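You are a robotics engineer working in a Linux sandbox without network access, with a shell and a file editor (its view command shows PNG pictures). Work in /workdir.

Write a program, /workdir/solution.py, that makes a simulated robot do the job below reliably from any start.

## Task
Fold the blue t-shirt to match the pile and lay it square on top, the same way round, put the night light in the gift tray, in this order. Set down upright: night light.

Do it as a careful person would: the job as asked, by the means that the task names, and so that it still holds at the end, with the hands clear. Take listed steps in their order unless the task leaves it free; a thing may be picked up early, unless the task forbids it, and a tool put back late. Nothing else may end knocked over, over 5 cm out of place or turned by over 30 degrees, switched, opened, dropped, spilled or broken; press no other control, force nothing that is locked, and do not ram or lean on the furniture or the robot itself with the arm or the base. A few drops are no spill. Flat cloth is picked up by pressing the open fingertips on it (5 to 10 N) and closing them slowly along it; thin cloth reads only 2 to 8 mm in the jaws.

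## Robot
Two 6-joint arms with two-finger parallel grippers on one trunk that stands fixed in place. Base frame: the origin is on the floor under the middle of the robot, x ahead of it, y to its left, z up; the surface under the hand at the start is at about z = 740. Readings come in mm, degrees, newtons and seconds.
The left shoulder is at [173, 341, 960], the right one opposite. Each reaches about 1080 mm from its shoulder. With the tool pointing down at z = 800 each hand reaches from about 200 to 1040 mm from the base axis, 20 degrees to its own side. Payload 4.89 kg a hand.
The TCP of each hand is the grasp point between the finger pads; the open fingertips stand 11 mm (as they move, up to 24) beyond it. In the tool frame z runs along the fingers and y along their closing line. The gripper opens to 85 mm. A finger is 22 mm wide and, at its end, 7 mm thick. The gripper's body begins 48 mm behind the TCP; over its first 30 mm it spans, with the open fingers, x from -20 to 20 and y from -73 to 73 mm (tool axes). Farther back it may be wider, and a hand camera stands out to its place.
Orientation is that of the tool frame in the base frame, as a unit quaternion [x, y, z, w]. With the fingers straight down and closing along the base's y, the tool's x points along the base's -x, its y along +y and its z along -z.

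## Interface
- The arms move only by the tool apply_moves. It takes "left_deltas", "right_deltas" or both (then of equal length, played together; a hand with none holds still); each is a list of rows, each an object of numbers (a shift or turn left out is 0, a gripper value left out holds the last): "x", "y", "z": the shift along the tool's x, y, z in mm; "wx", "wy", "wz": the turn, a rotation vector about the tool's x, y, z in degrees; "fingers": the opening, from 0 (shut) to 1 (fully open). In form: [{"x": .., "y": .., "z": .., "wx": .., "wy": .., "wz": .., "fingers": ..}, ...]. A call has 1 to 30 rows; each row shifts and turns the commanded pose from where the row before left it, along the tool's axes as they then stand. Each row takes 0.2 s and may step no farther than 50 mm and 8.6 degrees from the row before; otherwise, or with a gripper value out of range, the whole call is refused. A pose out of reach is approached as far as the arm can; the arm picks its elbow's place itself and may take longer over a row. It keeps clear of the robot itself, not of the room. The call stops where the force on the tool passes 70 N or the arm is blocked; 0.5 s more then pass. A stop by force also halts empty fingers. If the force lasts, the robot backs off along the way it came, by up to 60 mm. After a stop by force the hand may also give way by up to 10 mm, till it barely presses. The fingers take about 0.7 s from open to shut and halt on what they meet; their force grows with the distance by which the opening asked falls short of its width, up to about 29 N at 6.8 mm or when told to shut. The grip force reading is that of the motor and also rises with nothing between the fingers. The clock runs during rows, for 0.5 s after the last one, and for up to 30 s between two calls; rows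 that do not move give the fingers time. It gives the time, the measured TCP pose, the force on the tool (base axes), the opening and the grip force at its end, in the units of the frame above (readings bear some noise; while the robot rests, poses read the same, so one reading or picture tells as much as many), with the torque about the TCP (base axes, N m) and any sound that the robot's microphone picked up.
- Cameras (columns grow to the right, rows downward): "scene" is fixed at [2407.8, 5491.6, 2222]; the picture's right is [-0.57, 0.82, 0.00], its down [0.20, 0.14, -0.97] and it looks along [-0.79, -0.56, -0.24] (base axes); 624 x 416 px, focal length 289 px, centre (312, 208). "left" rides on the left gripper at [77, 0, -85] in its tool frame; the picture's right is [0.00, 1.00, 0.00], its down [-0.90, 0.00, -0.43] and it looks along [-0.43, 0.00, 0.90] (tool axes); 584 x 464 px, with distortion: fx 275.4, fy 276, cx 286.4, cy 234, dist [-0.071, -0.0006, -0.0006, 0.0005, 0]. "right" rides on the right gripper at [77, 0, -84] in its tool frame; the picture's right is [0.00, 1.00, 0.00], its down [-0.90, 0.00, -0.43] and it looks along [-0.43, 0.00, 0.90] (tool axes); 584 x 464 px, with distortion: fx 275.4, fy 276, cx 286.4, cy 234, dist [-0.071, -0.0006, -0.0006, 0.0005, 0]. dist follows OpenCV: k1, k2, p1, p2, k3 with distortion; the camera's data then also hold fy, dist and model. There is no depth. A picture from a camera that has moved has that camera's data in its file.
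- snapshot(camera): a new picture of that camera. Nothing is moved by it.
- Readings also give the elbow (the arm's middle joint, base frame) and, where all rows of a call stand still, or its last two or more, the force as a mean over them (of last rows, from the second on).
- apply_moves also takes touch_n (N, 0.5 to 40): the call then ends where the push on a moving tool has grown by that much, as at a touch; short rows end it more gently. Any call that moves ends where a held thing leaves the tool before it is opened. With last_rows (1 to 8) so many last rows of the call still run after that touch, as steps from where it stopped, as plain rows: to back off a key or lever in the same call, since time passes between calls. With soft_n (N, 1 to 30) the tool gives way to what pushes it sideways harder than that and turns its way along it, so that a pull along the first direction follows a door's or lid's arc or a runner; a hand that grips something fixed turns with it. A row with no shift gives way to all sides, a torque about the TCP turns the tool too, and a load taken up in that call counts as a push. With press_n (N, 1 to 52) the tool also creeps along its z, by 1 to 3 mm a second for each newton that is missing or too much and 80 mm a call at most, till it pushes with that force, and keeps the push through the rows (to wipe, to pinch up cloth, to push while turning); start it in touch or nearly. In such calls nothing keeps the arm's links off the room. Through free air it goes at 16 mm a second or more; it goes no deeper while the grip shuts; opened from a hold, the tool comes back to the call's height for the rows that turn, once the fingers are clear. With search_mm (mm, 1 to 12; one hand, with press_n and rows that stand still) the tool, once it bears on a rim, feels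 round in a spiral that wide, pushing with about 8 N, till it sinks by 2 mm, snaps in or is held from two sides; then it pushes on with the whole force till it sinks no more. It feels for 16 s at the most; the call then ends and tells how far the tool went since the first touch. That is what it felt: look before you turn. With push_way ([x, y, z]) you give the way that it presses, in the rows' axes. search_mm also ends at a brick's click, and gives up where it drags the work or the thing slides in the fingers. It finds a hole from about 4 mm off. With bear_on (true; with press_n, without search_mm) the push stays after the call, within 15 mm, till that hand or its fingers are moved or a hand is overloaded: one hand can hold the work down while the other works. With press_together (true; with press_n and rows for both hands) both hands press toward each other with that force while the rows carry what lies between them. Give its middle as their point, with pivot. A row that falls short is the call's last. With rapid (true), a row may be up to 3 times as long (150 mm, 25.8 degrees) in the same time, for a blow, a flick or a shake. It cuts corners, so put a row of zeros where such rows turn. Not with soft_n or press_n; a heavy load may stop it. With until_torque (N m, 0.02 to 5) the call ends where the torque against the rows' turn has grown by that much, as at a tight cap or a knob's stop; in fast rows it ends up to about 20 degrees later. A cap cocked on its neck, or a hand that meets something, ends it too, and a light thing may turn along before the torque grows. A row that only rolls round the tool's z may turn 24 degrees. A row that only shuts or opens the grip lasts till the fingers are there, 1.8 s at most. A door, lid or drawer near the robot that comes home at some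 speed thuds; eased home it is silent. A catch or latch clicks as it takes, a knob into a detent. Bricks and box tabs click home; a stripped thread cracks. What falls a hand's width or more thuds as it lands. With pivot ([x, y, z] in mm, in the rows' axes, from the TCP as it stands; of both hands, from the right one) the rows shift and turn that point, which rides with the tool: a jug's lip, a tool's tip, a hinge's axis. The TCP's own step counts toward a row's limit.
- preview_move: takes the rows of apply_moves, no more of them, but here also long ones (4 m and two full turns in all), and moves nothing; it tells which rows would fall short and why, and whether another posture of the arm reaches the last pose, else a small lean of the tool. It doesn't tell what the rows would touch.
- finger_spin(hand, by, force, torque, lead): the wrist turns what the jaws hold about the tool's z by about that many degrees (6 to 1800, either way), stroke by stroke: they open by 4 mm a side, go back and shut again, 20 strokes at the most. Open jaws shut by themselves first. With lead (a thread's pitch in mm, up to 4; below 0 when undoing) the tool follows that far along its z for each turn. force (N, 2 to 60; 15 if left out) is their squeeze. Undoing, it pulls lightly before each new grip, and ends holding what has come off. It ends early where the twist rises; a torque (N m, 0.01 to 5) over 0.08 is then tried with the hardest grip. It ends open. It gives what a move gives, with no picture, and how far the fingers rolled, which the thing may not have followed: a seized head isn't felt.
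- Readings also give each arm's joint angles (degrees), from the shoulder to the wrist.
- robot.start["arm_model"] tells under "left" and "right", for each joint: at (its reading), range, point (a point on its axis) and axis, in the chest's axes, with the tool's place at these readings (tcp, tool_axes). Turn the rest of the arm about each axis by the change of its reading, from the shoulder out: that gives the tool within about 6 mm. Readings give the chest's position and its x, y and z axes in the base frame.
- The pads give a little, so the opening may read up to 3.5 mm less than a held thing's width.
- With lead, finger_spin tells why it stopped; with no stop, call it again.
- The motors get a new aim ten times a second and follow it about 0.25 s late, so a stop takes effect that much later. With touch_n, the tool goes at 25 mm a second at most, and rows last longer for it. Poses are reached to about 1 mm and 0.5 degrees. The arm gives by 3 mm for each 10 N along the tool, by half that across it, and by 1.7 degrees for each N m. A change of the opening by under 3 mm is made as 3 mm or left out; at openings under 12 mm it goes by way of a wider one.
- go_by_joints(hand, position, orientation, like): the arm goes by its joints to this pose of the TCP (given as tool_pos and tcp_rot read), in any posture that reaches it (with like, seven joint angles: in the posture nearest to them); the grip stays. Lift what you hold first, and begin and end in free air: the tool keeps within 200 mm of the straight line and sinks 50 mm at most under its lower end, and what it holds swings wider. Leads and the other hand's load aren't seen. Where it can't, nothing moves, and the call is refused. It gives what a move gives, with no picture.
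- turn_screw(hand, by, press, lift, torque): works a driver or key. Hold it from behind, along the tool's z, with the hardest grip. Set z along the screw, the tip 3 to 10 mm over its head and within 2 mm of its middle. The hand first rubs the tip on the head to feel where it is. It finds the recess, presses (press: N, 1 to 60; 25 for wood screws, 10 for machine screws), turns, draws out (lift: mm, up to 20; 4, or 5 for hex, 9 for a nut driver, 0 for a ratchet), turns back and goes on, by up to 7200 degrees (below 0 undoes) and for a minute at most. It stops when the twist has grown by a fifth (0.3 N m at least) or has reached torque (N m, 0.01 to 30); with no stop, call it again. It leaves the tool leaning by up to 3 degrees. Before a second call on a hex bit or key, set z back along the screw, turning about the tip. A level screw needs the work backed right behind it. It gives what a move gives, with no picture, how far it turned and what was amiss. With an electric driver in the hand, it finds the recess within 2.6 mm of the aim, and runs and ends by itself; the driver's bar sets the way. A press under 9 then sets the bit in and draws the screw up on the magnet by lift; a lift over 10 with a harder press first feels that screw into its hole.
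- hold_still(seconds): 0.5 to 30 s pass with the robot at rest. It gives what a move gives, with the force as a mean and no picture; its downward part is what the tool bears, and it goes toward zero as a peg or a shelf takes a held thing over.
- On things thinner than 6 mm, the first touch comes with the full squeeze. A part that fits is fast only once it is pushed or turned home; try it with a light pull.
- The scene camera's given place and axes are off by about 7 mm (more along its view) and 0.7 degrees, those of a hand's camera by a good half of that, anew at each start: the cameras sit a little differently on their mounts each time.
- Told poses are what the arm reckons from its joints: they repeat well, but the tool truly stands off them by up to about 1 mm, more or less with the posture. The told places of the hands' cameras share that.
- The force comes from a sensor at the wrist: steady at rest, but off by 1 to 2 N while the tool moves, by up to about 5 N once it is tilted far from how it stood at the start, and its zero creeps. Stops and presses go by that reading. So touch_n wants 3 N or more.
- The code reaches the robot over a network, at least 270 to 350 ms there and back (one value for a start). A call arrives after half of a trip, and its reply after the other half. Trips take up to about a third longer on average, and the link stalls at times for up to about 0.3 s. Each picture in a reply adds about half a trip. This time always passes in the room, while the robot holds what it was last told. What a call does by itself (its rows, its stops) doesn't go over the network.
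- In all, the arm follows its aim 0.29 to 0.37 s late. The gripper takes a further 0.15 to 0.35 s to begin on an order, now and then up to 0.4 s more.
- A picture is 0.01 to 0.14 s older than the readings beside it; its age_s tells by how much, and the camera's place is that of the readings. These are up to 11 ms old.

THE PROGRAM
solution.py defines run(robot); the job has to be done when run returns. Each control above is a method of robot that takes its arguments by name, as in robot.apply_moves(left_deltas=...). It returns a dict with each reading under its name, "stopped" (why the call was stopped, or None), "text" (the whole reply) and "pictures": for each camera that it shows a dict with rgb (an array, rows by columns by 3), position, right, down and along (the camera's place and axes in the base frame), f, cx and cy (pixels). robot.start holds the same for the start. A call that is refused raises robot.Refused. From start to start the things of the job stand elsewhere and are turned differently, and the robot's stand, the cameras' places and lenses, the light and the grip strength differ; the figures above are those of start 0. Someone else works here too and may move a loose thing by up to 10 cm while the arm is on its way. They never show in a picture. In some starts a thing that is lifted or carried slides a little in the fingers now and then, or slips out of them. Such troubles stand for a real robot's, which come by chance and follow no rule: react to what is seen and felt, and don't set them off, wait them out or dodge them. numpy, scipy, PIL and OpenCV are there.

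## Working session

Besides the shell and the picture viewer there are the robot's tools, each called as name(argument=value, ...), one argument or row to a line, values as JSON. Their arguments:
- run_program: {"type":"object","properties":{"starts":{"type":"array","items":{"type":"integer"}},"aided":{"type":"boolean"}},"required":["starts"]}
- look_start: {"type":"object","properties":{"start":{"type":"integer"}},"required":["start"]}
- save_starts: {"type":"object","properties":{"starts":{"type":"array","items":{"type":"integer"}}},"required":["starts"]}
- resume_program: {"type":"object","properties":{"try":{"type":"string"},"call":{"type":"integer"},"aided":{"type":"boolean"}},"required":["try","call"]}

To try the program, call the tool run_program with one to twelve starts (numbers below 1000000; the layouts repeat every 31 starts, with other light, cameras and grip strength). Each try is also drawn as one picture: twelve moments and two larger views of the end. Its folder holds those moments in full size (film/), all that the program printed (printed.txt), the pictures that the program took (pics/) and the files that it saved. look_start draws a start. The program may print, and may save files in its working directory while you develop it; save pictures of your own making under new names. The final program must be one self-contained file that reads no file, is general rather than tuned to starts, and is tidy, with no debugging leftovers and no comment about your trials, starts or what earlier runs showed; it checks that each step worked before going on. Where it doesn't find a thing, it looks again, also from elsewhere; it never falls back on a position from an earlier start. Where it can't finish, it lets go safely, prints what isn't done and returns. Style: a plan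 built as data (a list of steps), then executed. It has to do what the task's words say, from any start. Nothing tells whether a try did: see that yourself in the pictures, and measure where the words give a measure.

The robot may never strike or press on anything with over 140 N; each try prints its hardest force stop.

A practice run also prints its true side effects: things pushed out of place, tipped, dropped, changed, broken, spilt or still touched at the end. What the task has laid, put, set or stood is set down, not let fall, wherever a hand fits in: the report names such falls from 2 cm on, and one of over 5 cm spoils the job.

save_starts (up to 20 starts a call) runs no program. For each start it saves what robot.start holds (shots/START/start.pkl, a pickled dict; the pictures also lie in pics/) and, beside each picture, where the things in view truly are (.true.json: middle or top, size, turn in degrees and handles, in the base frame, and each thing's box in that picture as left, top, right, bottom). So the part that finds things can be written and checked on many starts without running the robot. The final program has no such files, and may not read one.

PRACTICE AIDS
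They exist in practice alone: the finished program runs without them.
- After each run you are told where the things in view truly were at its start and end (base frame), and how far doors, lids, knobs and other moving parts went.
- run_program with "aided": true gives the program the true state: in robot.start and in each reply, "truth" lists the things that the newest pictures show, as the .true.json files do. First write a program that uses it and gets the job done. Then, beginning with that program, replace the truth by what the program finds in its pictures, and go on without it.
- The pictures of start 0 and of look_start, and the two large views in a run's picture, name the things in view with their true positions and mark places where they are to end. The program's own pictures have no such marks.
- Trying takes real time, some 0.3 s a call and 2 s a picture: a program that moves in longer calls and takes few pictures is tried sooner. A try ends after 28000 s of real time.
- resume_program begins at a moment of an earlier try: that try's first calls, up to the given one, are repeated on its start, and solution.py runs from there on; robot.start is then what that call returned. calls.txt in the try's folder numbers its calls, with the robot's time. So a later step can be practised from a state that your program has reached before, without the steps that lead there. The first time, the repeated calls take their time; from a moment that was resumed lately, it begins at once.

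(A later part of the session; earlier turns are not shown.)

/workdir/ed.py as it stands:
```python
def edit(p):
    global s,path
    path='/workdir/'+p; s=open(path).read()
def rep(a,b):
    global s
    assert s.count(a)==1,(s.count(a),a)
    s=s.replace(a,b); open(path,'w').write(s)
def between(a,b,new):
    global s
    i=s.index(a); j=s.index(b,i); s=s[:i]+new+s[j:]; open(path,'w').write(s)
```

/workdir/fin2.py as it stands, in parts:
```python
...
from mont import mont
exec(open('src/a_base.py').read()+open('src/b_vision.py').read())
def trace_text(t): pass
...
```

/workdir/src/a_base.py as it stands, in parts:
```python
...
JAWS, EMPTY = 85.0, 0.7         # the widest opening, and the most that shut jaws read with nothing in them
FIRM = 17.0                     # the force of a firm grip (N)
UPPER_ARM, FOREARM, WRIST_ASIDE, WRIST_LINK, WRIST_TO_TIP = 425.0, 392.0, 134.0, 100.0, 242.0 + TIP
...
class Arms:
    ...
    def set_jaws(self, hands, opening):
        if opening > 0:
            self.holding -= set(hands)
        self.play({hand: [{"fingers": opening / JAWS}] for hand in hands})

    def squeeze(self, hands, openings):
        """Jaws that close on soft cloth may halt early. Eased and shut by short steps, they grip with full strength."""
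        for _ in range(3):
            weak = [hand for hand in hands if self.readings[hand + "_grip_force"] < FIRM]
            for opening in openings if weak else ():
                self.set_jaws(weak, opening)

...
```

```bash
cd /workdir && python3 - <<'E'
exec(open('ed.py').read())
edit('src/a_base.py')
rep("FIRM = 17.0 ","FIRM = 15.0 ")
rep('''            weak = [hand for hand in hands if self.readings[hand + "_grip_force"] < FIRM]
            for opening in openings if weak else ():
                self.set_jaws(weak, opening)''','''            hands = [hand for hand in hands if self.readings[hand + "_grip_force"] < FIRM]
            for opening in openings if hands else ():
                self.set_jaws(hands, opening)''')
E
grep -n "FIRM" src/a_base.py; python3 fin2.py 052; python3 ev.py 052; ls runs | tail -14; cat ev.py
```

```text
94:FIRM = 15.0                     # the force of a firm grip (N)
270:            hands = [hand for hand in hands if self.readings[hand + "_grip_force"] < FIRM]
_start19 ctr [-11   1] corners [ 107 -108] [116  97] [-111  106] [-117  -98] hem [109  35] [111 -45] neck [102   0] 788 top 812
_start49 ctr [-11   0] corners [ 110 -100] [110 111] [-105   99] [-100 -102] hem [108  49] [106 -36] neck [62 -3] 789 top 824
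_start50 ctr [-13   0] corners [ 108 -113] [114 108] [-111  104] [-115 -100] hem [109  56] [112 -60] neck [67  5] 786 top 817
_start78 ctr [-13   4] corners [ 115 -100] [112 108] [-114  105] [-114  -98] hem [107  49] [115 -35] neck [99 12] 789 top 816
_start79 ctr [-14   2] corners [114 101] [-114  106] [-113  -98] [ 111 -107] hem [114  43] [108 -42] neck [97  2] 788 top 813
_start93 ctr [-10   4] corners [116 107] [-106  106] [-98 -96] [ 117 -103] hem [118  46] [111 -37] neck [89  9] 789 top 818
_start99 ctr [-8  0] corners [122 -96] [119 103] [-105  103] [-110 -100] hem [119  44] [117 -33] neck [106   2] 788 top 814
start100 ctr [-10  -4] corners [ 111 -116] [123  89] [-105  106] [-113  -95] hem [113  25] [113 -55] neck [100 -10] 789 top 816
start105 ctr [-3 -3] corners [124  92] [-99 109] [-102  -91] [ 115 -111] hem [132  49] [112 -50] neck [108  -4] 788 top 814
start124 ctr [-15  -4] corners [118 104] [-120  102] [-118 -102] [ 116 -107] hem [119  52] [104 -59] neck [92  1] 789 top 814
start126 ctr [-10   0] corners [ 113 -102] [120  98] [-108  104] [-113  -98] hem [110  39] [109 -37] neck [100  -2] 787 top 823
start137 ctr [-7 -5] corners [112 100] [-102  101] [-107 -102] [ 116 -105] hem [119  38] [113 -43] neck [106 -14] 788 top 815
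050_start99
051_start99
052_start100
052_start105
052_start124
052_start126
052_start137
052_start19
052_start49
052_start50
052_start78
052_start79
052_start93
052_start99
"""python3 ev.py RUN: the last TRUTH of each start in the true pile frame"""
import sys,glob,json,ast,numpy as np
for d in sorted(glob.glob('runs/%s*'%sys.argv[1]),key=lambda d:int(d.split('start')[-1])):
    n=int(d.split('start')[-1])%31
    L=[l for l in open(d+'/trace.txt') if 'TRUTH' in l]
    if not L or n>30: continue
    t=ast.literal_eval(L[-1].split('TRUTH')[1].strip())
    T=[ast.literal_eval(l.split('PILE')[1].strip()) for l in open(d+'/trace.txt') if 'PILE' in l][-2:]
    if not T: continue
    p=max([t for t in T if t['name']=='folded blue t-shirt'],key=lambda t:t['centre'][2]); a=np.radians(p['yaw']+90)
    R=np.array([[np.cos(a),-np.sin(a)],[np.sin(a),np.cos(a)]]); f=lambda P:((np.array(P)[...,:2]-p['centre'][:2])@R).round().astype(int)
    print(d[-8:],'ctr',f(t['centre']),'corners',*f(t['corners']),'hem',*f(t['own_corners'][:2]),'neck',f(t['neck']),t['neck'][2],'top',t['top_z'])
```

View /workdir/tmp/m1.png

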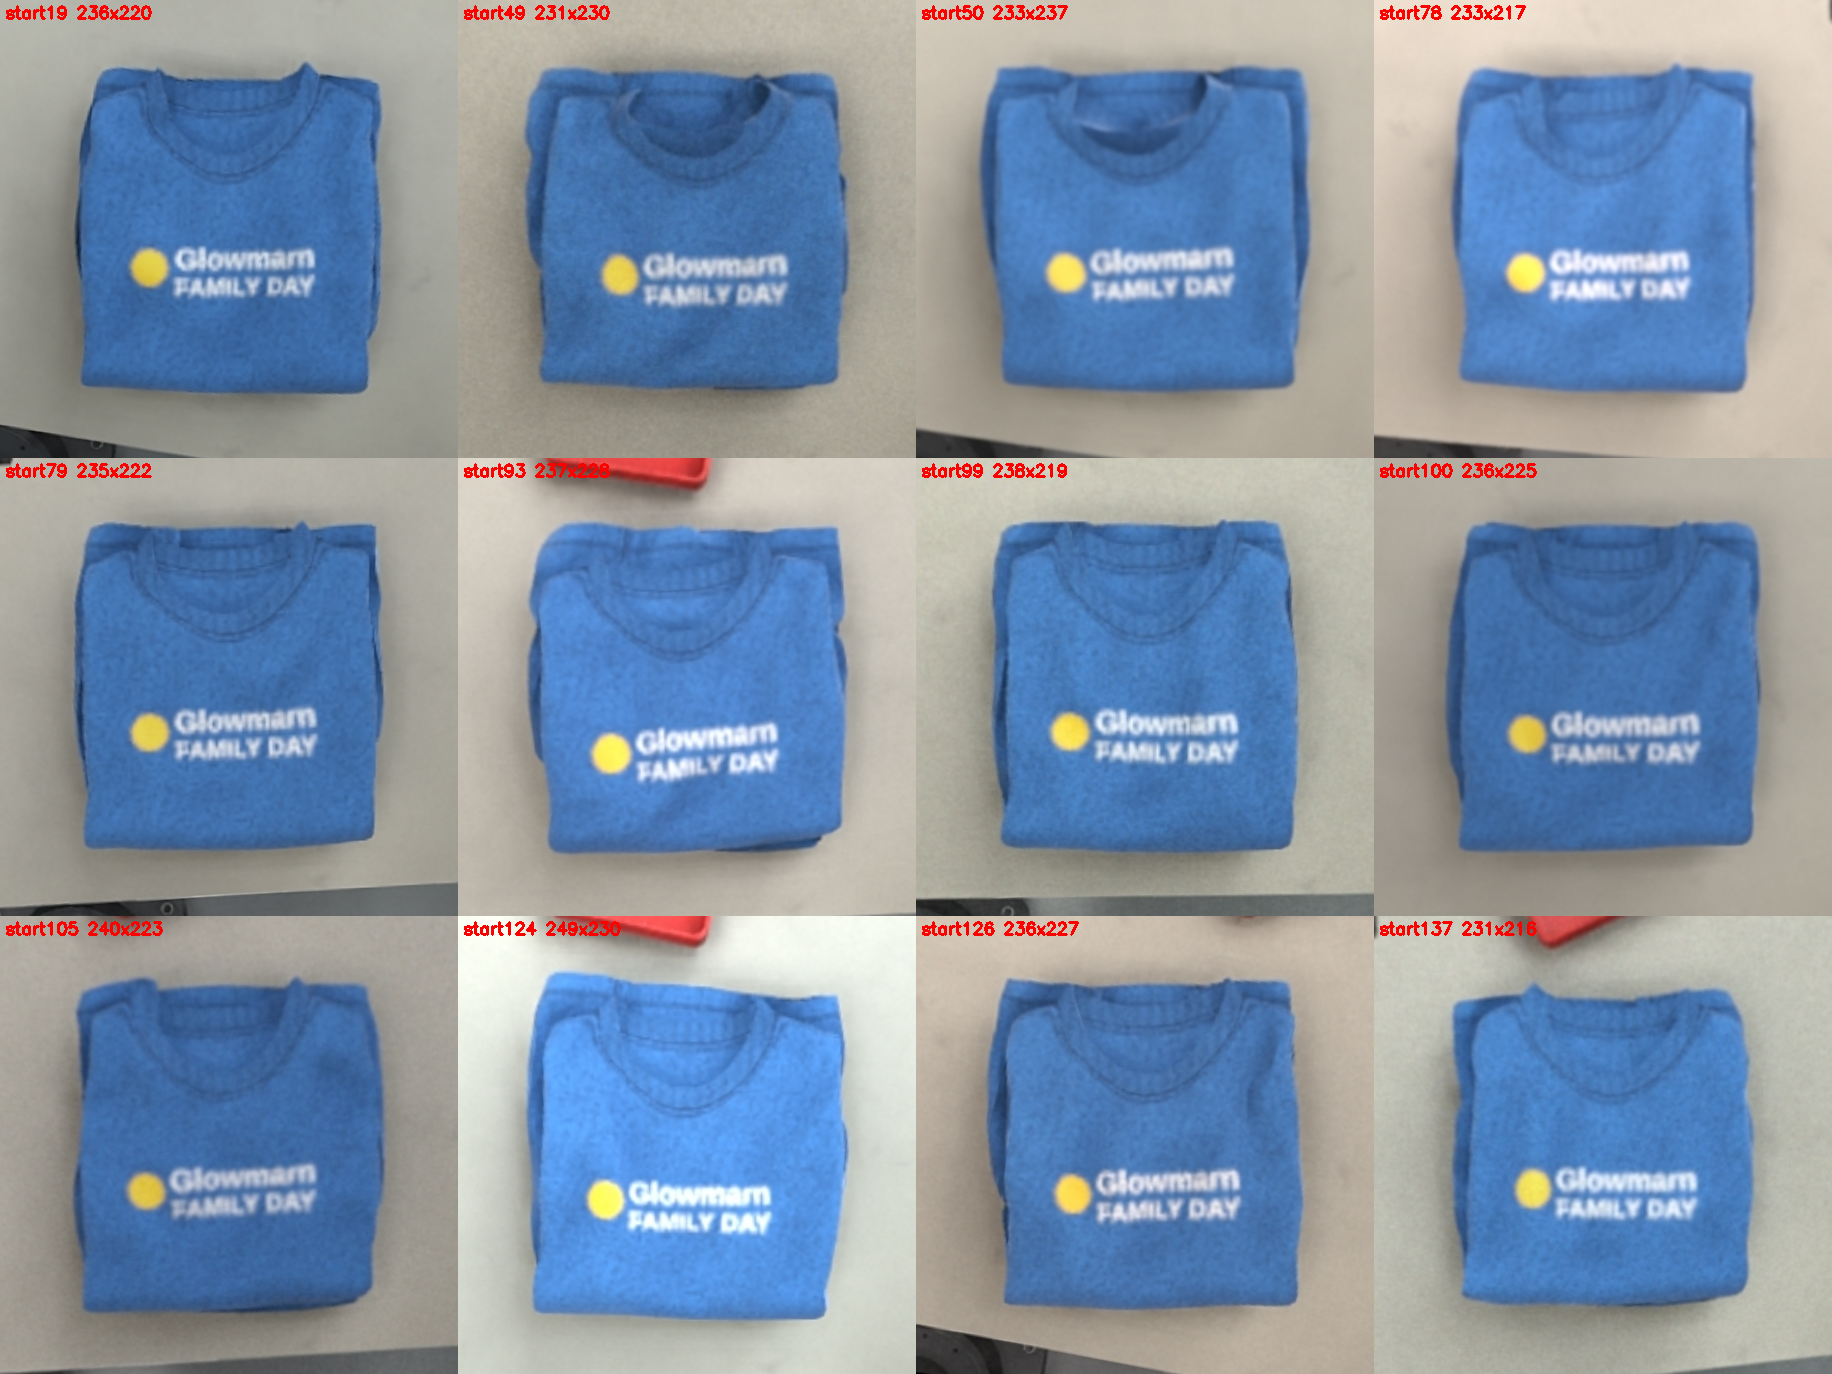

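```bash
cd /workdir && cat src/dev.py; for s in 49 50 19 78; do echo "#### $s"; grep -n -E "^.{0,12}(LOG|taut|short|left short|right short|pile again|on pile|folded shirt)" runs/052_start$s/trace.txt | cut -c1-260 | tail -24; done
```

```text
import time as _time, inspect as _inspect
_T0=_time.time()
np.set_printoptions(precision=1,suppress=True,linewidth=250,legacy='1.25')
_F=open('trace.txt','w')
def trace_text(t):
    import re
    print('  ',re.sub(r'(\.\d)\d{3,}',r'\1',t).replace('frame=Frame(origin=array','').replace('Frame(origin=array',''),file=_F,flush=True)
def trace(arms,rows,options):
    r=arms.readings
    who=[f.function for f in _inspect.stack()[2:7] if f.function not in('move','press','run','perform')][:2]
    print('%6.1f r%4.0f %-22s'%(r['time_s'],_time.time()-_T0,'<'.join(who)),*['| %s %s F%s w%.1f g%.0f'%(h[0].upper(),arms.pose(h)[0].round(),np.round(r[h+'_ft_force']),arms.width(h),r[h+'_grip_force']) for h in rows],options or '',r['stopped'] or '',file=_F,flush=True)
def trace_photo(job,cams=()):
    for c in cams or PHOTOS: job.robot.snapshot(camera=c)
PHOTOS=()
def trace_truth(job):
    for t in getattr(job,'truth',None) or []:
        if t['name']=='blue t-shirt': trace_text('TRUTH '+str({k:v for k,v in t.items() if k not in('name','box')}).replace('.0',''))
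        if t['name']=='folded blue t-shirt': trace_text('PILE '+str({k:t[k] for k in('name','centre','yaw')}))
def _photo(self, hand):
    r=self.robot.snapshot(camera=hand); self.truth=r.get('truth')
    return View(hand, r["pictures"][hand], self.mounts[hand])
Job.photo=_photo
def side_views(job,c,hand='right'):
    for yaw in (-90,):
        rot=leaned(pointing_down(yaw),55,yaw)
        tip=at_height(c,800)-toward(yaw)*150+UP*40
        try:
            job.arms.move({hand:[(tip+UP*90,rot),(tip,rot)]},opening=JAWS); job.photo(hand); job.arms.rise([hand],950)
        except Trouble as t: trace_text(str(t))

LOGS={}
def trace_log(job,tag):
    a=job.arms
    r=None
    for c in LOGS.get(tag,()): r=job.robot.snapshot(camera=c)
    if not r: return
    L,R=a.pose('left')[0],a.pose('right')[0]; F=Frame((L+R)/2,heading(L-R)-90)
    for t in r.get('truth') or []:
        if t['name']=='blue t-shirt':
            P=np.array(t['own_corners']+[t['neck']]); Q=np.c_[F.local(P),P[:,2]-F.origin[2]].round().astype(int)
            trace_text('%s hem %s %s sleeves %s %s neck %s'%(tag,*Q))
    0 and trace_text('   joints %s %s'%(a.readings.get('left_joint angles'),a.readings.get('right_joint angles')))
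#### 49
83:   folded shirt ([746.1,  13.2, 754. ]), heading=4.1) 244 x 221 fill 0.93
89:   folded shirt ([746. ,  13.5, 754. ]), heading=4.0) 244 x 221 fill 0.93
99:   folded shirt ([745.3,  10.9, 754. ]), heading=176.7) 247 x 219 fill 0.93
111:   folded shirt ([746.1,  10.8, 754. ]), heading=176.6) 245 x 219 fill 0.93
128:   taut 156 162
130:   pile again [0.3 1.3] width 220
133:   taut 163 167
143:   left short 0.0 inward -98 lean 48.0
144:   left short 0.0 inward -98 lean 49.0
145:   left short 0.0 inward -98 lean 47.0
173:   on pile [2.6 4.6] excess -13 10 turn 1.6
#### 50
98:   folded shirt ([743.4,  93.3, 754. ]), heading=8.2) 246 x 218 fill 0.93
104:   folded shirt ([743.4,  93.5, 754. ]), heading=8.2) 246 x 219 fill 0.93
113:   folded shirt ([743.2,  93.3, 754. ]), heading=176.1) 248 x 215 fill 0.92
125:   folded shirt ([743.2,  93.5, 754. ]), heading=176.1) 248 x 215 fill 0.92
138:   taut 153 167
140:   pile again [-0.6  0.6] width 220
143:   taut 166 172
178:   on pile [-0.8  4.3] excess -7 19 turn -0.4
#### 19
105:   folded shirt ([743.6,  88.9, 754. ]), heading=8.3) 244 x 216 fill 0.94
111:   folded shirt ([743.6,  88.5, 754. ]), heading=8.4) 244 x 216 fill 0.94
120:   folded shirt ([743.4,  88.3, 754. ]), heading=176.5) 246 x 214 fill 0.92
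132:   folded shirt ([743.4,  88. , 754. ]), heading=176.5) 246 x 214 fill 0.93
145:   taut 151 160
147:   pile again [-0.3  1.1] width 222
150:   taut 156 160
185:   on pile [1.5 3.5] excess -0 5 turn 0.5
#### 78
81:   folded shirt ([742.5,  -6.7, 754. ]), heading=-0.7) 242 x 217 fill 0.93
85:   folded shirt ([742.9,  -6.2, 754. ]), heading=-0.5) 240 x 216 fill 0.94
92:   folded shirt ([739.3,  -0.9, 754. ]), heading=-176.8) 244 x 214 fill 0.93
100:   folded shirt ([739.3,  -0.8, 754. ]), heading=-176.7) 244 x 214 fill 0.93
115:   taut 151 160
117:   pile again [0.7 1.5] width 219
120:   taut 157 160
155:   on pile [0.1 7.7] excess -3 3 turn 1.7
```

```bash
cd /workdir && for s in 49 50 19; do echo "#### $s"; awk '/== lay the shirt/{p=1} /== have the night/{p=0} p' runs/052_start$s/trace.txt | grep -v "look<" | cut -c1-250; done; ls runs/052_start49 runs/052_start49/film; ls runs/052_start49/pics | grep png | tr '\n' ' '
```

```text
#### 49
   == lay the shirt on the pile
 203.0 r1548 park<look              | L [ 481.  431. 1019.] F[-0.  0. -0.] w85.0 g0  
   ring 0.1 0.0
   pile Box(([ 592.3, -436.5,  775. ]), heading=-3.3), length=239.5, width=217.3, outline=None)
 211.2 r1565 park<look              | R [ 481. -431. 1018.] F[ 0.  0. -1.] w85.0 g0  
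   folded shirt ([746.1,  10.8, 754. ]), heading=176.6) 245 x 219 fill 0.93
   TRUTH {'centre': [755, 11, 750], 'corners': [[871, 104, 751], [635, 121, 755], [622, -83, 756], [856, -99, 753]], 'top_z': 770, 'own_corners': [[631, 71, 746], [623, -29, 746], [740, 68, 754], [735, -38, 751]], 'lies_open': 0.28, 'neck': [635, 16,
   PILE {'name': 'folded blue t-shirt', 'centre': [595.0, -433.0, 771.0], 'yaw': -93.0}
   PILE {'name': 'folded blue t-shirt', 'centre': [592.0, -445.0, 750.0], 'yaw': -96.0}
 219.6 r1579 park<pinch             | L [ 482.  431. 1021.] F[1. 0. 0.] w85.0 g0  
 225.9 r1589 sweep_up<pinch         | L [677. 112. 849.] F[-0.  0. -0.] w50.4 g0 | R [663. -80. 851.] F[ 0. -0. -0.] w50.0 g0  
   edge errors [-2.0, -1.0]
 229.0 r1603 sweep_up<pinch         | L [676. 111. 750.] F[0. 0. 0.] w50.4 g0 | R [664. -80. 749.] F[ 0.  0. -0.] w50.0 g0  
 231.9 r1671 sweep_up<pinch         | L [677. 109. 742.] F[-1.  1.  7.] w50.4 g1 | R [664. -79. 742.] F[-1. -0.  9.] w50.4 g2 {'press_n': 8} 
 235.1 r1746 sweep_up<pinch         | L [683.  88. 746.] F[0. 2. 8.] w6.3 g15 | R [670. -57. 746.] F[ 1. -2.  7.] w6.6 g16 {'press_n': 8} 
 238.1 r1830 set_jaws<squeeze       | L [683.  89. 748.] F[0. 1. 1.] w11.2 g0 | R [670. -58. 748.] F[ 0. -0.  0.] w10.8 g1  
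 240.6 r1903 set_jaws<squeeze       | L [683.  89. 748.] F[0. 0. 0.] w7.7 g4 | R [670. -58. 748.] F[0. 0. 0.] w7.3 g7  
 242.7 r1969 set_jaws<squeeze       | L [683.  89. 748.] F[1. 1. 1.] w6.3 g11 | R [671. -58. 748.] F[0. 0. 0.] w6.3 g13  
 244.3 r2016 set_jaws<squeeze       | L [683.  89. 748.] F[0. 0. 1.] w5.2 g39 | R [671. -57. 748.] F[ 1. -0.  2.] w5.6 g39  
 246.7 r2089 lay_on_pile<attempt    | L [698.  87. 796.] F[ 0.  0. -1.] w5.2 g39 | R [684. -62. 796.] F[ 1.  1. -1.] w5.6 g39  
 249.8 r2182 lay_on_pile<attempt    | L [ 803.   83. 1017.] F[-0. -2. -2.] w4.9 g39 | R [ 790.  -73. 1017.] F[ 2.  2. -1.] w5.2 g39  
 251.8 r2238 shift<draw_taut        | L [ 803.   85. 1017.] F[-0. -2. -2.] w4.9 g39 | R [ 789.  -76. 1016.] F[ 1.  3. -1.] w5.2 g39 {'touch_n': 3} stopped in row 6 (right hand): the force on the tool changed by as much as was asked; the commanded pos
   taut 156 162
 256.0 r2385 lay_on_pile<attempt    | L [ 464. -346. 1014.] F[-0. -2. -1.] w4.9 g39 | R [ 452. -504. 1022.] F[ 2.  3. -1.] w5.2 g39  
   pile again [0.3 1.3] width 220
 261.3 r2570 lay_on_pile<attempt    | L [ 663. -355.  810.] F[-1. -3. -1.] w4.9 g38 | R [ 654. -517.  808.] F[1. 4. 0.] w5.6 g39  
 263.4 r2630 shift<draw_taut        | L [ 663. -352.  811.] F[-1. -4. -2.] w4.9 g39 | R [ 654. -519.  808.] F[ 1.  5. -1.] w5.6 g39 {'touch_n': 3} stopped in row 6 (right hand): the force on the tool changed by as much as was asked; the commanded pos
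   taut 163 167
 264.6 r2662 lay_on_pile<attempt    | L [ 667. -354.  796.] F[-1. -3. -0.] w4.9 g38 | R [ 657. -520.  797.] F[ 1.  5. -0.] w5.6 g38  
 266.6 r2712 set_jaws<release       | L [ 667. -354.  796.] F[-1.  2. -1.] w17.5 g0 | R [ 657. -520.  797.] F[ 2. -0. -0.] w18.5 g0  
 267.8 r2733 shift<release          | L [ 670. -317.  795.] F[ 0.  2. -2.] w17.5 g0 | R [ 655. -556.  798.] F[ 2.  0. -1.] w18.5 g0  
 269.4 r2748 shift<release          | L [ 670. -318.  895.] F[-0.  2. -2.] w17.5 g0 | R [ 655. -557.  898.] F[ 2. -0. -1.] w18.5 g0  
 275.2 r2756 park<release           | L [ 481.  431. 1018.] F[ 0.  0. -0.] w85.0 g0 | R [ 480. -430. 1020.] F[ 1.  0. -1.] w85.0 g0  
   pile grown by 32.0
   == smooth the shirt
   left short 0.0 inward -98 lean 48.0
   left short 0.0 inward -98 lean 49.0
   left short 0.0 inward -98 lean 47.0
 286.5 r2784 smooth<attempt         | L [ 672. -388.  802.] F[-1.  2. -0.] w0.0 g32 | R [ 667. -494.  801.] F[ 1.  0. -0.] w0.0 g31  
 287.9 r2812 pushes<bear_down       | L [ 672. -388.  802.] F[-1.  2. -1.] w0.0 g31 | R [ 667. -494.  800.] F[ 1. -0. -0.] w0.0 g32  
 289.1 r2837 shift<bear_down        | L [ 672. -388.  798.] F[-1.  2. -1.] w0.0 g31 | R [ 667. -494.  797.] F[1. 0. 0.] w0.0 g31  
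 290.5 r2862 pushes<bear_down       | L [ 672. -388.  798.] F[-1.  2. -1.] w0.0 g32 | R [ 667. -494.  797.] F[ 1. -0.  0.] w0.0 g31  
 291.8 r2888 shift<bear_down        | L [ 672. -388.  797.] F[-1.  2. -1.] w0.0 g32 | R [ 667. -494.  795.] F[ 1. -0.  1.] w0.0 g32  
 293.1 r2912 pushes<bear_down       | L [ 672. -388.  797.] F[-1.  2. -1.] w0.0 g31 | R [ 667. -494.  796.] F[ 1. -0.  1.] w0.0 g32  
 294.3 r2939 shift<bear_down        | L [ 672. -388.  794.] F[-1.  2.  0.] w0.0 g31 | R [ 667. -494.  794.] F[ 1. -0.  2.] w0.0 g31  
 295.8 r2972 pushes<bear_down       | L [ 672. -388.  794.] F[-0.  1.  0.] w0.0 g32 | R [ 667. -494.  794.] F[ 1. -0.  2.] w0.0 g32  
 297.0 r3002 shift<bear_down        | L [ 672. -388.  793.] F[-1.  1.  2.] w0.0 g32 | R [ 667. -494.  793.] F[0. 0. 4.] w0.0 g31  
 298.3 r3039 pushes<bear_down       | L [ 672. -388.  793.] F[-1.  1.  2.] w0.0 g31 | R [ 667. -494.  793.] F[0. 0. 4.] w0.0 g32  
 299.5 r3071 shift<bear_down        | L [ 672. -388.  793.] F[-1.  1.  2.] w0.0 g31 | R [ 667. -494.  793.] F[ 0. -0.  4.] w0.0 g31  
 301.0 r3105 pushes<bear_down       | L [ 672. -388.  793.] F[-1.  1.  2.] w0.0 g31 | R [ 667. -494.  793.] F[ 0. -0.  3.] w0.0 g32  
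 302.2 r3135 shift<bear_down        | L [ 672. -388.  793.] F[-0.  1.  2.] w0.0 g32 | R [ 667. -494.  793.] F[ 0. -0.  5.] w0.0 g32  
 303.6 r3172 pushes<bear_down       | L [ 672. -388.  793.] F[-1.  1.  2.] w0.0 g31 | R [ 667. -494.  793.] F[0. 0. 5.] w0.0 g31  
 304.8 r3201 shift<bear_down        | L [ 672. -388.  793.] F[-1.  2.  4.] w0.0 g32 | R [ 667. -494.  793.] F[0. 0. 5.] w0.0 g31  
 306.2 r3234 pushes<bear_down       | L [ 672. -388.  793.] F[-1.  1.  4.] w0.0 g31 | R [ 667. -494.  793.] F[0. 0. 4.] w0.0 g32  
 308.0 r3299 shift<smooth           | L [ 673. -370.  793.] F[-0. -2.  2.] w0.0 g31 | R [ 666. -511.  793.] F[2. 4. 5.] w0.0 g31  
 309.4 r3331 rise<smooth            | L [ 674. -370.  872.] F[-1.  1. -1.] w0.0 g31 | R [ 666. -512.  874.] F[ 1. -1. -1.] w0.0 g32  
 314.2 r3339 park<smooth            | L [ 480.  430. 1022.] F[-0.  0. -0.] w85.0 g0  
 320.1 r3353 smooth<attempt         | R [ 525. -470.  797.] F[-0.  0. -0.] w70.0 g0  
 322.8 r3406 smooth<attempt         | R [ 526. -472.  786.] F[0. 0. 3.] w70.0 g1 {'touch_n': 5} stopped in row 9 (right hand): the force on the tool changed by as much as was asked; the commanded pose now lies on the row's line, as far along as the t
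 324.2 r3426 rise<smooth            | R [ 525. -472.  844.] F[ 0.  0. -1.] w70.0 g0  
 326.0 r3435 smooth<attempt         | R [ 530. -394.  797.] F[-0.  1.  0.] w70.0 g0  
 328.7 r3488 smooth<attempt         | R [ 530. -395.  786.] F[ 0. -0.  2.] w70.0 g0 {'touch_n': 5} stopped in row 9 (right hand): the force on the tool changed by as much as was asked; the commanded pose now lies on the row's line, as far along as th
 330.1 r3513 rise<smooth            | R [ 530. -395.  844.] F[-0.  1. -1.] w70.0 g0  
 331.4 r3515 rise<look              | R [ 529. -395.  870.] F[ 0.  0. -1.] w70.0 g0  
   on pile [2.6 4.6] excess -13 10 turn 1.6
   TRUTH {'centre': [584, -432, 794], 'corners': [[700, -539, 781], [711, -328, 780], [495, -329, 800], [490, -530, 804]], 'top_z': 824, 'own_corners': [[705, -390, 792], [699, -475, 793], [553, -406, 787], [553, -458, 791]], 'lies_open': 0.27, 'neck
   PILE {'name': 'folded blue t-shirt', 'centre': [595.0, -433.0, 771.0], 'yaw': -93.0}
   PILE {'name': 'folded blue t-shirt', 'centre': [592.0, -445.0, 750.0], 'yaw': -96.0}
   ring 0.0 0.0
#### 50
   == lay the shirt on the pile
 232.1 r1781 park<look              | L [ 478.  428. 1021.] F[ 0. -0. -0.] w85.3 g0  
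   ring 0.0 0.0
   pile Box(([ 591.3, -394.2,  775. ]), heading=8.9), length=239.8, width=217.4, outline=None)
 239.9 r1795 park<look              | R [ 480. -429. 1020.] F[-1.  1.  1.] w84.8 g0  
   folded shirt ([743.2,  93.5, 754. ]), heading=176.1) 248 x 215 fill 0.92
   TRUTH {'centre': [754, 90, 751], 'corners': [[872, 183, 752], [638, 201, 752], [626, -7, 757], [853, -19, 750]], 'top_z': 772, 'own_corners': [[633, 148, 747], [623, 46, 746], [735, 134, 761], [735, 47, 753]], 'lies_open': 0.28, 'neck': [633, 104,
   PILE {'name': 'folded blue t-shirt', 'centre': [592.0, -393.0, 771.0], 'yaw': -81.0}
   PILE {'name': 'folded blue t-shirt', 'centre': [595.0, -395.0, 750.0], 'yaw': -84.0}
 248.6 r1806 park<pinch             | L [ 482.  430. 1020.] F[0. 0. 0.] w85.3 g0  
 254.1 r1815 sweep_up<pinch         | L [673. 192. 848.] F[ 0. -0. -0.] w50.4 g0 | R [658.   4. 850.] F[-0.  0.  0.] w50.0 g0  
   edge errors [-3.0, 0.0]
 257.2 r1832 sweep_up<pinch         | L [673. 191. 750.] F[-0. -0.  0.] w50.4 g0 | R [658.   5. 750.] F[ 0. -0.  1.] w50.0 g0  
 260.3 r1897 sweep_up<pinch         | L [673. 189. 742.] F[-1.  1.  7.] w50.8 g1 | R [659.   7. 742.] F[-2. -0.  9.] w50.4 g1 {'press_n': 8} 
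 263.5 r2017 sweep_up<pinch         | L [680. 167. 745.] F[-1.  2.  8.] w7.1 g19 | R [665.  28. 746.] F[-0. -2.  8.] w6.7 g19 {'press_n': 8} 
 265.6 r2100 lay_on_pile<attempt    | L [694. 169. 799.] F[-0. -1. -2.] w6.3 g17 | R [679.  24. 798.] F[ 1. -1. -0.] w6.3 g18  
 268.7 r2192 lay_on_pile<attempt    | L [ 800.  161. 1020.] F[-1. -1. -2.] w6.3 g17 | R [ 783.    9. 1020.] F[ 1. -1. -0.] w6.3 g18  
 271.2 r2255 shift<draw_taut        | L [ 800.  168. 1019.] F[-0. -3. -2.] w6.3 g17 | R [ 783.    2. 1021.] F[1. 1. 1.] w6.3 g18 {'touch_n': 3} stopped in row 8 (right hand): the force on the tool changed by as much as was asked; the commanded pose n
   taut 153 167
 275.9 r2378 lay_on_pile<attempt    | L [ 443. -330. 1020.] F[ 0. -2. -1.] w6.3 g17 | R [ 467. -493. 1024.] F[0. 0. 0.] w6.3 g18  
   pile again [-0.6  0.6] width 220
 281.2 r2532 lay_on_pile<attempt    | L [ 646. -297.  809.] F[ 0. -4. -2.] w6.3 g17 | R [ 670. -461.  808.] F[ 0.  2. -0.] w6.3 g18  
 283.3 r2591 shift<draw_taut        | L [ 645. -294.  808.] F[ 0. -5. -2.] w6.7 g18 | R [ 671. -464.  807.] F[0. 4. 0.] w6.3 g18 {'touch_n': 3} stopped in row 6 (right hand): the force on the tool changed by as much as was asked; the commanded pose n
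   taut 166 172
 284.5 r2628 lay_on_pile<attempt    | L [ 648. -295.  797.] F[ 1. -4. -1.] w6.7 g18 | R [ 674. -463.  797.] F[-0.  3.  0.] w6.3 g18  
 286.2 r2667 set_jaws<release       | L [ 647. -294.  797.] F[-0. -1. -2.] w17.6 g0 | R [ 674. -464.  798.] F[ 0. -1.  1.] w18.5 g0  
 287.4 r2690 shift<release          | L [ 642. -260.  798.] F[-0. -1. -2.] w17.6 g0 | R [ 679. -499.  798.] F[ 0. -1. -0.] w18.5 g0  
 289.1 r2700 shift<release          | L [ 642. -260.  897.] F[-0. -1. -2.] w17.6 g0 | R [ 679. -499.  898.] F[ 1. -1. -1.] w18.5 g0  
 294.8 r2710 park<release           | L [ 484.  431. 1020.] F[ 1. -0. -0.] w85.3 g0 | R [ 480. -430. 1019.] F[-0.  1.  0.] w85.3 g0  
   pile grown by 33.0
   == smooth the shirt
 305.9 r2741 smooth<attempt         | L [ 660. -330.  799.] F[-0. -0. -2.] w0.0 g18 | R [ 677. -435.  801.] F[ 0. -0.  0.] w0.0 g13  
 307.4 r2768 pushes<bear_down       | L [ 660. -330.  799.] F[-1. -1. -2.] w0.0 g18 | R [ 677. -435.  802.] F[ 0. -0.  0.] w0.0 g13  
 308.6 r2790 shift<bear_down        | L [ 660. -330.  796.] F[ 0. -0. -1.] w0.0 g18 | R [ 677. -435.  799.] F[-0. -1.  1.] w0.0 g12  
 310.1 r2813 pushes<bear_down       | L [ 660. -330.  796.] F[-0. -0. -1.] w0.0 g18 | R [ 677. -434.  799.] F[-0. -1.  1.] w0.0 g12  
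 311.4 r2835 shift<bear_down        | L [ 660. -330.  794.] F[-0. -1. -1.] w0.0 g17 | R [ 677. -435.  797.] F[ 0. -1.  1.] w0.0 g12  
 312.8 r2864 pushes<bear_down       | L [ 660. -330.  794.] F[-0. -1. -0.] w0.0 g18 | R [ 677. -435.  797.] F[ 0. -1.  0.] w0.0 g12  
 314.1 r2892 shift<bear_down        | L [ 660. -330.  792.] F[-0. -1. -0.] w0.0 g17 | R [ 677. -435.  794.] F[ 0. -1.  1.] w0.0 g12  
 315.5 r2919 pushes<bear_down       | L [ 660. -329.  792.] F[-0. -1. -0.] w0.0 g19 | R [ 677. -435.  794.] F[ 0. -1.  1.] w0.0 g13  
 316.7 r2947 shift<bear_down        | L [ 660. -329.  791.] F[-1. -1.  1.] w0.0 g18 | R [ 677. -435.  793.] F[ 1. -1.  2.] w0.0 g12  
 318.2 r2972 pushes<bear_down       | L [ 660. -329.  791.] F[-0. -1.  2.] w0.0 g18 | R [ 677. -435.  793.] F[ 0. -1.  2.] w0.0 g12  
 319.4 r3001 shift<bear_down        | L [ 660. -329.  791.] F[-0. -1.  1.] w0.0 g18 | R [ 677. -435.  792.] F[ 1. -1.  4.] w0.0 g12  
 320.9 r3035 pushes<bear_down       | L [ 660. -329.  791.] F[-0. -2.  1.] w0.0 g18 | R [ 677. -435.  792.] F[ 1. -1.  4.] w0.0 g12  
 322.2 r3065 shift<bear_down        | L [ 660. -329.  791.] F[-0. -1.  2.] w0.0 g18 | R [ 677. -435.  792.] F[ 1. -1.  4.] w0.0 g12  
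 323.6 r3099 pushes<bear_down       | L [ 660. -329.  791.] F[-1. -1.  2.] w0.0 g17 | R [ 677. -435.  792.] F[ 1. -1.  4.] w0.0 g12  
 325.4 r3168 shift<smooth           | L [ 657. -313.  791.] F[ 0. -5.  3.] w0.0 g18 | R [ 680. -452.  792.] F[-1.  4.  5.] w0.0 g12  
 326.9 r3208 rise<smooth            | L [ 657. -311.  873.] F[-0. -0. -2.] w0.0 g18 | R [ 680. -452.  873.] F[ 0. -1. -0.] w0.0 g12  
 331.5 r3217 park<smooth            | L [ 478.  429. 1020.] F[ 1. -0.  0.] w85.3 g0  
 337.8 r3235 smooth<attempt         | R [ 533. -442.  798.] F[-1.  0.  1.] w69.9 g0  
 340.9 r3307 smooth<attempt         | R [ 533. -442.  784.] F[-0.  0.  4.] w70.3 g0 {'touch_n': 5} stopped in row 10 (right hand): the force on the tool changed by as much as was asked; the commanded pose now lies on the row's line, as far along as t
 342.3 r3334 rise<smooth            | R [ 532. -442.  844.] F[0. 1. 0.] w69.9 g0  
 344.2 r3346 smooth<attempt         | R [ 521. -366.  797.] F[-1.  0.  0.] w69.9 g0  
 347.2 r3400 smooth<attempt         | R [ 522. -367.  784.] F[-1.  0.  3.] w70.3 g0 {'touch_n': 5} stopped in row 10 (right hand): the force on the tool changed by as much as was asked; the commanded pose now lies on the row's line, as far along as t
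 348.6 r3423 rise<smooth            | R [ 521. -367.  844.] F[-0. -0. -0.] w69.9 g0  
 349.9 r3426 rise<look              | R [ 522. -367.  870.] F[-1.  0. -1.] w69.9 g0  
   on pile [-0.8  4.3] excess -7 19 turn -0.4
   TRUTH {'centre': [580, -395, 793], 'corners': [[717, -488, 777], [689, -268, 786], [467, -308, 793], [495, -510, 790]], 'top_z': 817, 'own_corners': [[692, -321, 793], [713, -435, 793], [563, -371, 786], [570, -425, 790]], 'lies_open': 0.29, 'neck
   PILE {'name': 'folded blue t-shirt', 'centre': [593.0, -393.0, 771.0], 'yaw': -81.0}
   PILE {'name': 'folded blue t-shirt', 'centre': [595.0, -395.0, 750.0], 'yaw': -84.0}
   ring 0.1 0.0
#### 19
   == lay the shirt on the pile
 244.5 r1870 park<look              | L [ 481.  431. 1020.] F[-0. -0.  1.] w84.8 g0  
   ring 0.1 0.0
   pile Box(([ 590.6, -396.4,  774. ]), heading=8.9), length=241.5, width=218.7, outline=None)
 252.1 r1884 park<look              | R [ 480. -431. 1020.] F[1. 0. 0.] w85.2 g0  
   folded shirt ([743.4,  88. , 754. ]), heading=176.5) 246 x 214 fill 0.93
   TRUTH {'centre': [754, 86, 750], 'corners': [[869, 181, 754], [633, 193, 759], [626, -12, 756], [848, -22, 744]], 'top_z': 771, 'own_corners': [[630, 138, 745], [625, 49, 746], [734, 131, 758], [739, 41, 752]], 'lies_open': 0.28, 'neck': [634, 96,
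   PILE {'name': 'folded blue t-shirt', 'centre': [592.0, -393.0, 771.0], 'yaw': -81.0}
   PILE {'name': 'folded blue t-shirt', 'centre': [595.0, -395.0, 750.0], 'yaw': -84.0}
 259.3 r1897 park<pinch             | L [ 479.  429. 1020.] F[ 0. -0.  0.] w84.8 g0  
 264.8 r1906 sweep_up<pinch         | L [674. 188. 849.] F[-0.  0.  1.] w50.0 g0 | R [660.   1. 852.] F[-0. -0. -0.] w50.5 g0  
   edge errors [-4.0, 1.0]
 267.8 r1920 sweep_up<pinch         | L [673. 185. 750.] F[ 0. -0.  0.] w50.0 g0 | R [660.   1. 750.] F[-0. -0.  1.] w50.5 g0  
 270.9 r1997 sweep_up<pinch         | L [674. 184. 742.] F[-2.  1.  7.] w50.0 g1 | R [661.   2. 742.] F[-2. -1.  7.] w50.5 g1 {'press_n': 8} 
 274.1 r2159 sweep_up<pinch         | L [681. 163. 746.] F[-1.  1.  8.] w6.8 g20 | R [668.  24. 746.] F[ 1. -2.  7.] w7.2 g21 {'press_n': 8} 
 276.0 r2259 lay_on_pile<attempt    | L [694. 162. 799.] F[-0. -1. -1.] w6.5 g18 | R [682.  19. 799.] F[ 0.  0. -1.] w6.8 g19  
 279.1 r2360 lay_on_pile<attempt    | L [ 799.  157. 1016.] F[-0. -2. -1.] w6.5 g19 | R [ 787.    7. 1015.] F[ 0.  2. -1.] w6.5 g18  
 281.4 r2417 shift<draw_taut        | L [ 800.  162. 1016.] F[-1. -2. -0.] w6.5 g18 | R [ 786.    2. 1016.] F[ 1.  3. -1.] w6.5 g19 {'touch_n': 3} stopped in row 7 (right hand): the force on the tool changed by as much as was asked; the commanded pos
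   taut 151 160
 286.1 r2544 lay_on_pile<attempt    | L [ 445. -336. 1016.] F[ 0. -2. -1.] w6.5 g18 | R [ 466. -492. 1018.] F[-0.  2. -1.] w6.5 g18  
   pile again [-0.3  1.1] width 222
 291.5 r2701 lay_on_pile<attempt    | L [ 642. -306.  807.] F[ 0. -4.  0.] w6.8 g19 | R [ 669. -460.  808.] F[-1.  3. -1.] w6.8 g19  
 293.5 r2759 shift<draw_taut        | L [ 641. -304.  806.] F[ 1. -5. -1.] w6.8 g19 | R [ 669. -461.  807.] F[-1.  4. -1.] w6.8 g19 {'touch_n': 3} stopped in row 5 (right hand): the force on the tool changed by as much as was asked; the commanded pos
   taut 156 160
 294.8 r2792 lay_on_pile<attempt    | L [ 648. -303.  796.] F[-0. -4. -1.] w6.8 g19 | R [ 671. -460.  796.] F[ 0.  3. -1.] w6.8 g19  
 296.2 r2821 set_jaws<release       | L [ 648. -302.  796.] F[-0.  0.  0.] w17.5 g0 | R [ 671. -461.  797.] F[ 0. -0. -0.] w17.5 g0  
 297.5 r2846 shift<release          | L [ 643. -268.  796.] F[-0.  0.  0.] w17.5 g0 | R [ 676. -496.  796.] F[ 0.  0. -1.] w17.5 g0  
 299.2 r2855 shift<release          | L [ 643. -268.  897.] F[-1.  0. -1.] w17.5 g0 | R [ 676. -496.  897.] F[ 1. -0. -0.] w17.5 g0  
 305.0 r2865 park<release           | L [ 482.  430. 1020.] F[0. 0. 0.] w85.2 g0 | R [ 482. -429. 1020.] F[ 1. -0.  0.] w84.8 g0  
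   pile grown by 36.0
   == smooth the shirt
 316.2 r2894 smooth<attempt         | L [ 660. -332.  799.] F[-1. -0.  0.] w0.0 g34 | R [ 677. -438.  800.] F[ 0. -0. -0.] w0.0 g30  
 317.8 r2919 pushes<bear_down       | L [ 660. -332.  799.] F[-0.  0.  1.] w0.0 g34 | R [ 677. -438.  800.] F[ 0. -0. -0.] w0.0 g31  
 319.1 r2943 shift<bear_down        | L [ 660. -332.  796.] F[-1.  0. -0.] w0.0 g34 | R [ 676. -438.  798.] F[ 0. -1. -0.] w0.0 g30  
 320.5 r2966 pushes<bear_down       | L [ 660. -332.  796.] F[-1. -0.  0.] w0.0 g35 | R [ 676. -438.  798.] F[ 0. -0. -0.] w0.0 g30  
 321.8 r2988 shift<bear_down        | L [ 660. -332.  793.] F[-0. -1.  1.] w0.0 g34 | R [ 677. -438.  796.] F[0. 0. 0.] w0.0 g31  
 323.3 r3022 pushes<bear_down       | L [ 660. -332.  793.] F[-0. -1.  1.] w0.0 g34 | R [ 677. -438.  796.] F[ 0. -0.  0.] w0.0 g30  
 324.6 r3051 shift<bear_down        | L [ 660. -332.  792.] F[-1. -0.  2.] w0.0 g35 | R [ 677. -437.  793.] F[-0.  0.  2.] w0.0 g31  
 326.0 r3085 pushes<bear_down       | L [ 660. -332.  792.] F[-1. -1.  3.] w0.0 g35 | R [ 677. -437.  793.] F[0. 0. 2.] w0.0 g30  
 327.3 r3118 shift<bear_down        | L [ 660. -332.  792.] F[-1. -1.  4.] w0.0 g35 | R [ 677. -438.  792.] F[0. 0. 3.] w0.0 g30  
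 328.8 r3159 pushes<bear_down       | L [ 660. -332.  792.] F[-1. -1.  4.] w0.0 g35 | R [ 677. -438.  792.] F[0. 0. 3.] w0.0 g30  
 330.1 r3193 shift<bear_down        | L [ 660. -332.  791.] F[-1. -1.  5.] w0.0 g35 | R [ 677. -438.  792.] F[0. 0. 3.] w0.0 g30  
 331.6 r3232 pushes<bear_down       | L [ 660. -332.  791.] F[-1. -1.  5.] w0.0 g34 | R [ 677. -438.  792.] F[0. 0. 3.] w0.0 g31  
 332.8 r3264 shift<bear_down        | L [ 660. -332.  791.] F[-1. -1.  5.] w0.0 g35 | R [ 677. -438.  792.] F[-0.  0.  4.] w0.0 g30  
 334.3 r3299 pushes<bear_down       | L [ 660. -332.  791.] F[-1. -1.  6.] w0.0 g35 | R [ 677. -438.  792.] F[-0.  0.  4.] w0.0 g31  
 336.2 r3358 shift<smooth           | L [ 657. -315.  791.] F[-0. -5.  6.] w0.0 g34 | R [ 679. -455.  792.] F[-0.  3.  4.] w0.0 g30  
 337.7 r3390 rise<smooth            | L [ 657. -314.  871.] F[ 0. -0. -0.] w0.0 g35 | R [ 679. -456.  873.] F[ 0. -0. -1.] w0.0 g30  
 342.4 r3399 park<smooth            | L [ 481.  429. 1021.] F[ 0. -0.  0.] w85.2 g0  
 348.7 r3413 smooth<attempt         | R [ 533. -444.  797.] F[-0.  0.  1.] w70.0 g0  
 351.5 r3465 smooth<attempt         | R [ 533. -444.  786.] F[0. 0. 2.] w70.0 g1 {'touch_n': 5} stopped in row 10 (right hand): the force on the tool changed by as much as was asked; the commanded pose now lies on the row's line, as far along as the 
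 353.0 r3487 rise<smooth            | R [ 533. -444.  843.] F[ 0. -0. -0.] w70.0 g0  
 354.9 r3495 smooth<attempt         | R [ 520. -369.  796.] F[ 0. -0.  1.] w70.0 g0  
 357.8 r3549 smooth<attempt         | R [ 521. -369.  784.] F[-1. -1.  4.] w70.0 g0 {'touch_n': 5} stopped in row 10 (right hand): the force on the tool changed by as much as was asked; the commanded pose now lies on the row's line, as far along as t
 359.3 r3573 rise<smooth            | R [ 521. -369.  843.] F[-1.  0. -0.] w70.0 g0  
 360.6 r3574 rise<look              | R [ 520. -369.  869.] F[-0.  0. -0.] w70.0 g0  
   on pile [1.5 3.5] excess -0 5 turn 0.5
   TRUTH {'centre': [581, -394, 793], 'corners': [[715, -483, 787], [691, -279, 781], [466, -306, 788], [492, -508, 790]], 'top_z': 812, 'own_corners': [[694, -341, 792], [709, -420, 793], [569, -378, 786], [565, -426, 790]], 'lies_open': 0.28, 'neck
   PILE {'name': 'folded blue t-shirt', 'centre': [592.0, -393.0, 771.0], 'yaw': -81.0}
   PILE {'name': 'folded blue t-shirt', 'centre': [595.0, -395.0, 750.0], 'yaw': -84.0}
   ring 0.0 0.0
runs/052_start49:
calls.txt
film
film.png
pics
printed.txt
solution.py
trace.txt

runs/052_start49/film:
00_0s.png
01_26s.png
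02_47s.png
03_75s.png
04_96s.png
05_127s.png
06_158s.png
07_198s.png
08_238s.png
09_302s.png
10_355s.png
11_430s.png
000_left.png 000_right.png 000_scene.png 002_left.png 003_right.png 007_left.png 010_left.png 014_right.png 017_right.png 020_right.png 022_right.png 026_left.png 029_left.png 030_right.png 034_left.png 036_left.png 039_left.png 043_right.png 044_left.png 057_left.png 060_left.png 064_left.png 065_right.png 078_left.png 080_left.png 084_left.png 085_right.png 094_left.png 095_right.png 104_left.png 106_left.png 115_left.png 118_right.png 120_right.png 124_left.png 128_left.png 129_right.png 143_right.png 153_right.png 155_right.png 186_right.png 188_left.png 190_right.png 193_right.png 196_left.png 199_left.png 201_left.png 212_right.png 214_right.png 216_right.png 219_right.png 223_right.png 230_right.png 232_right.png 234_right.png 236_right.png 
```

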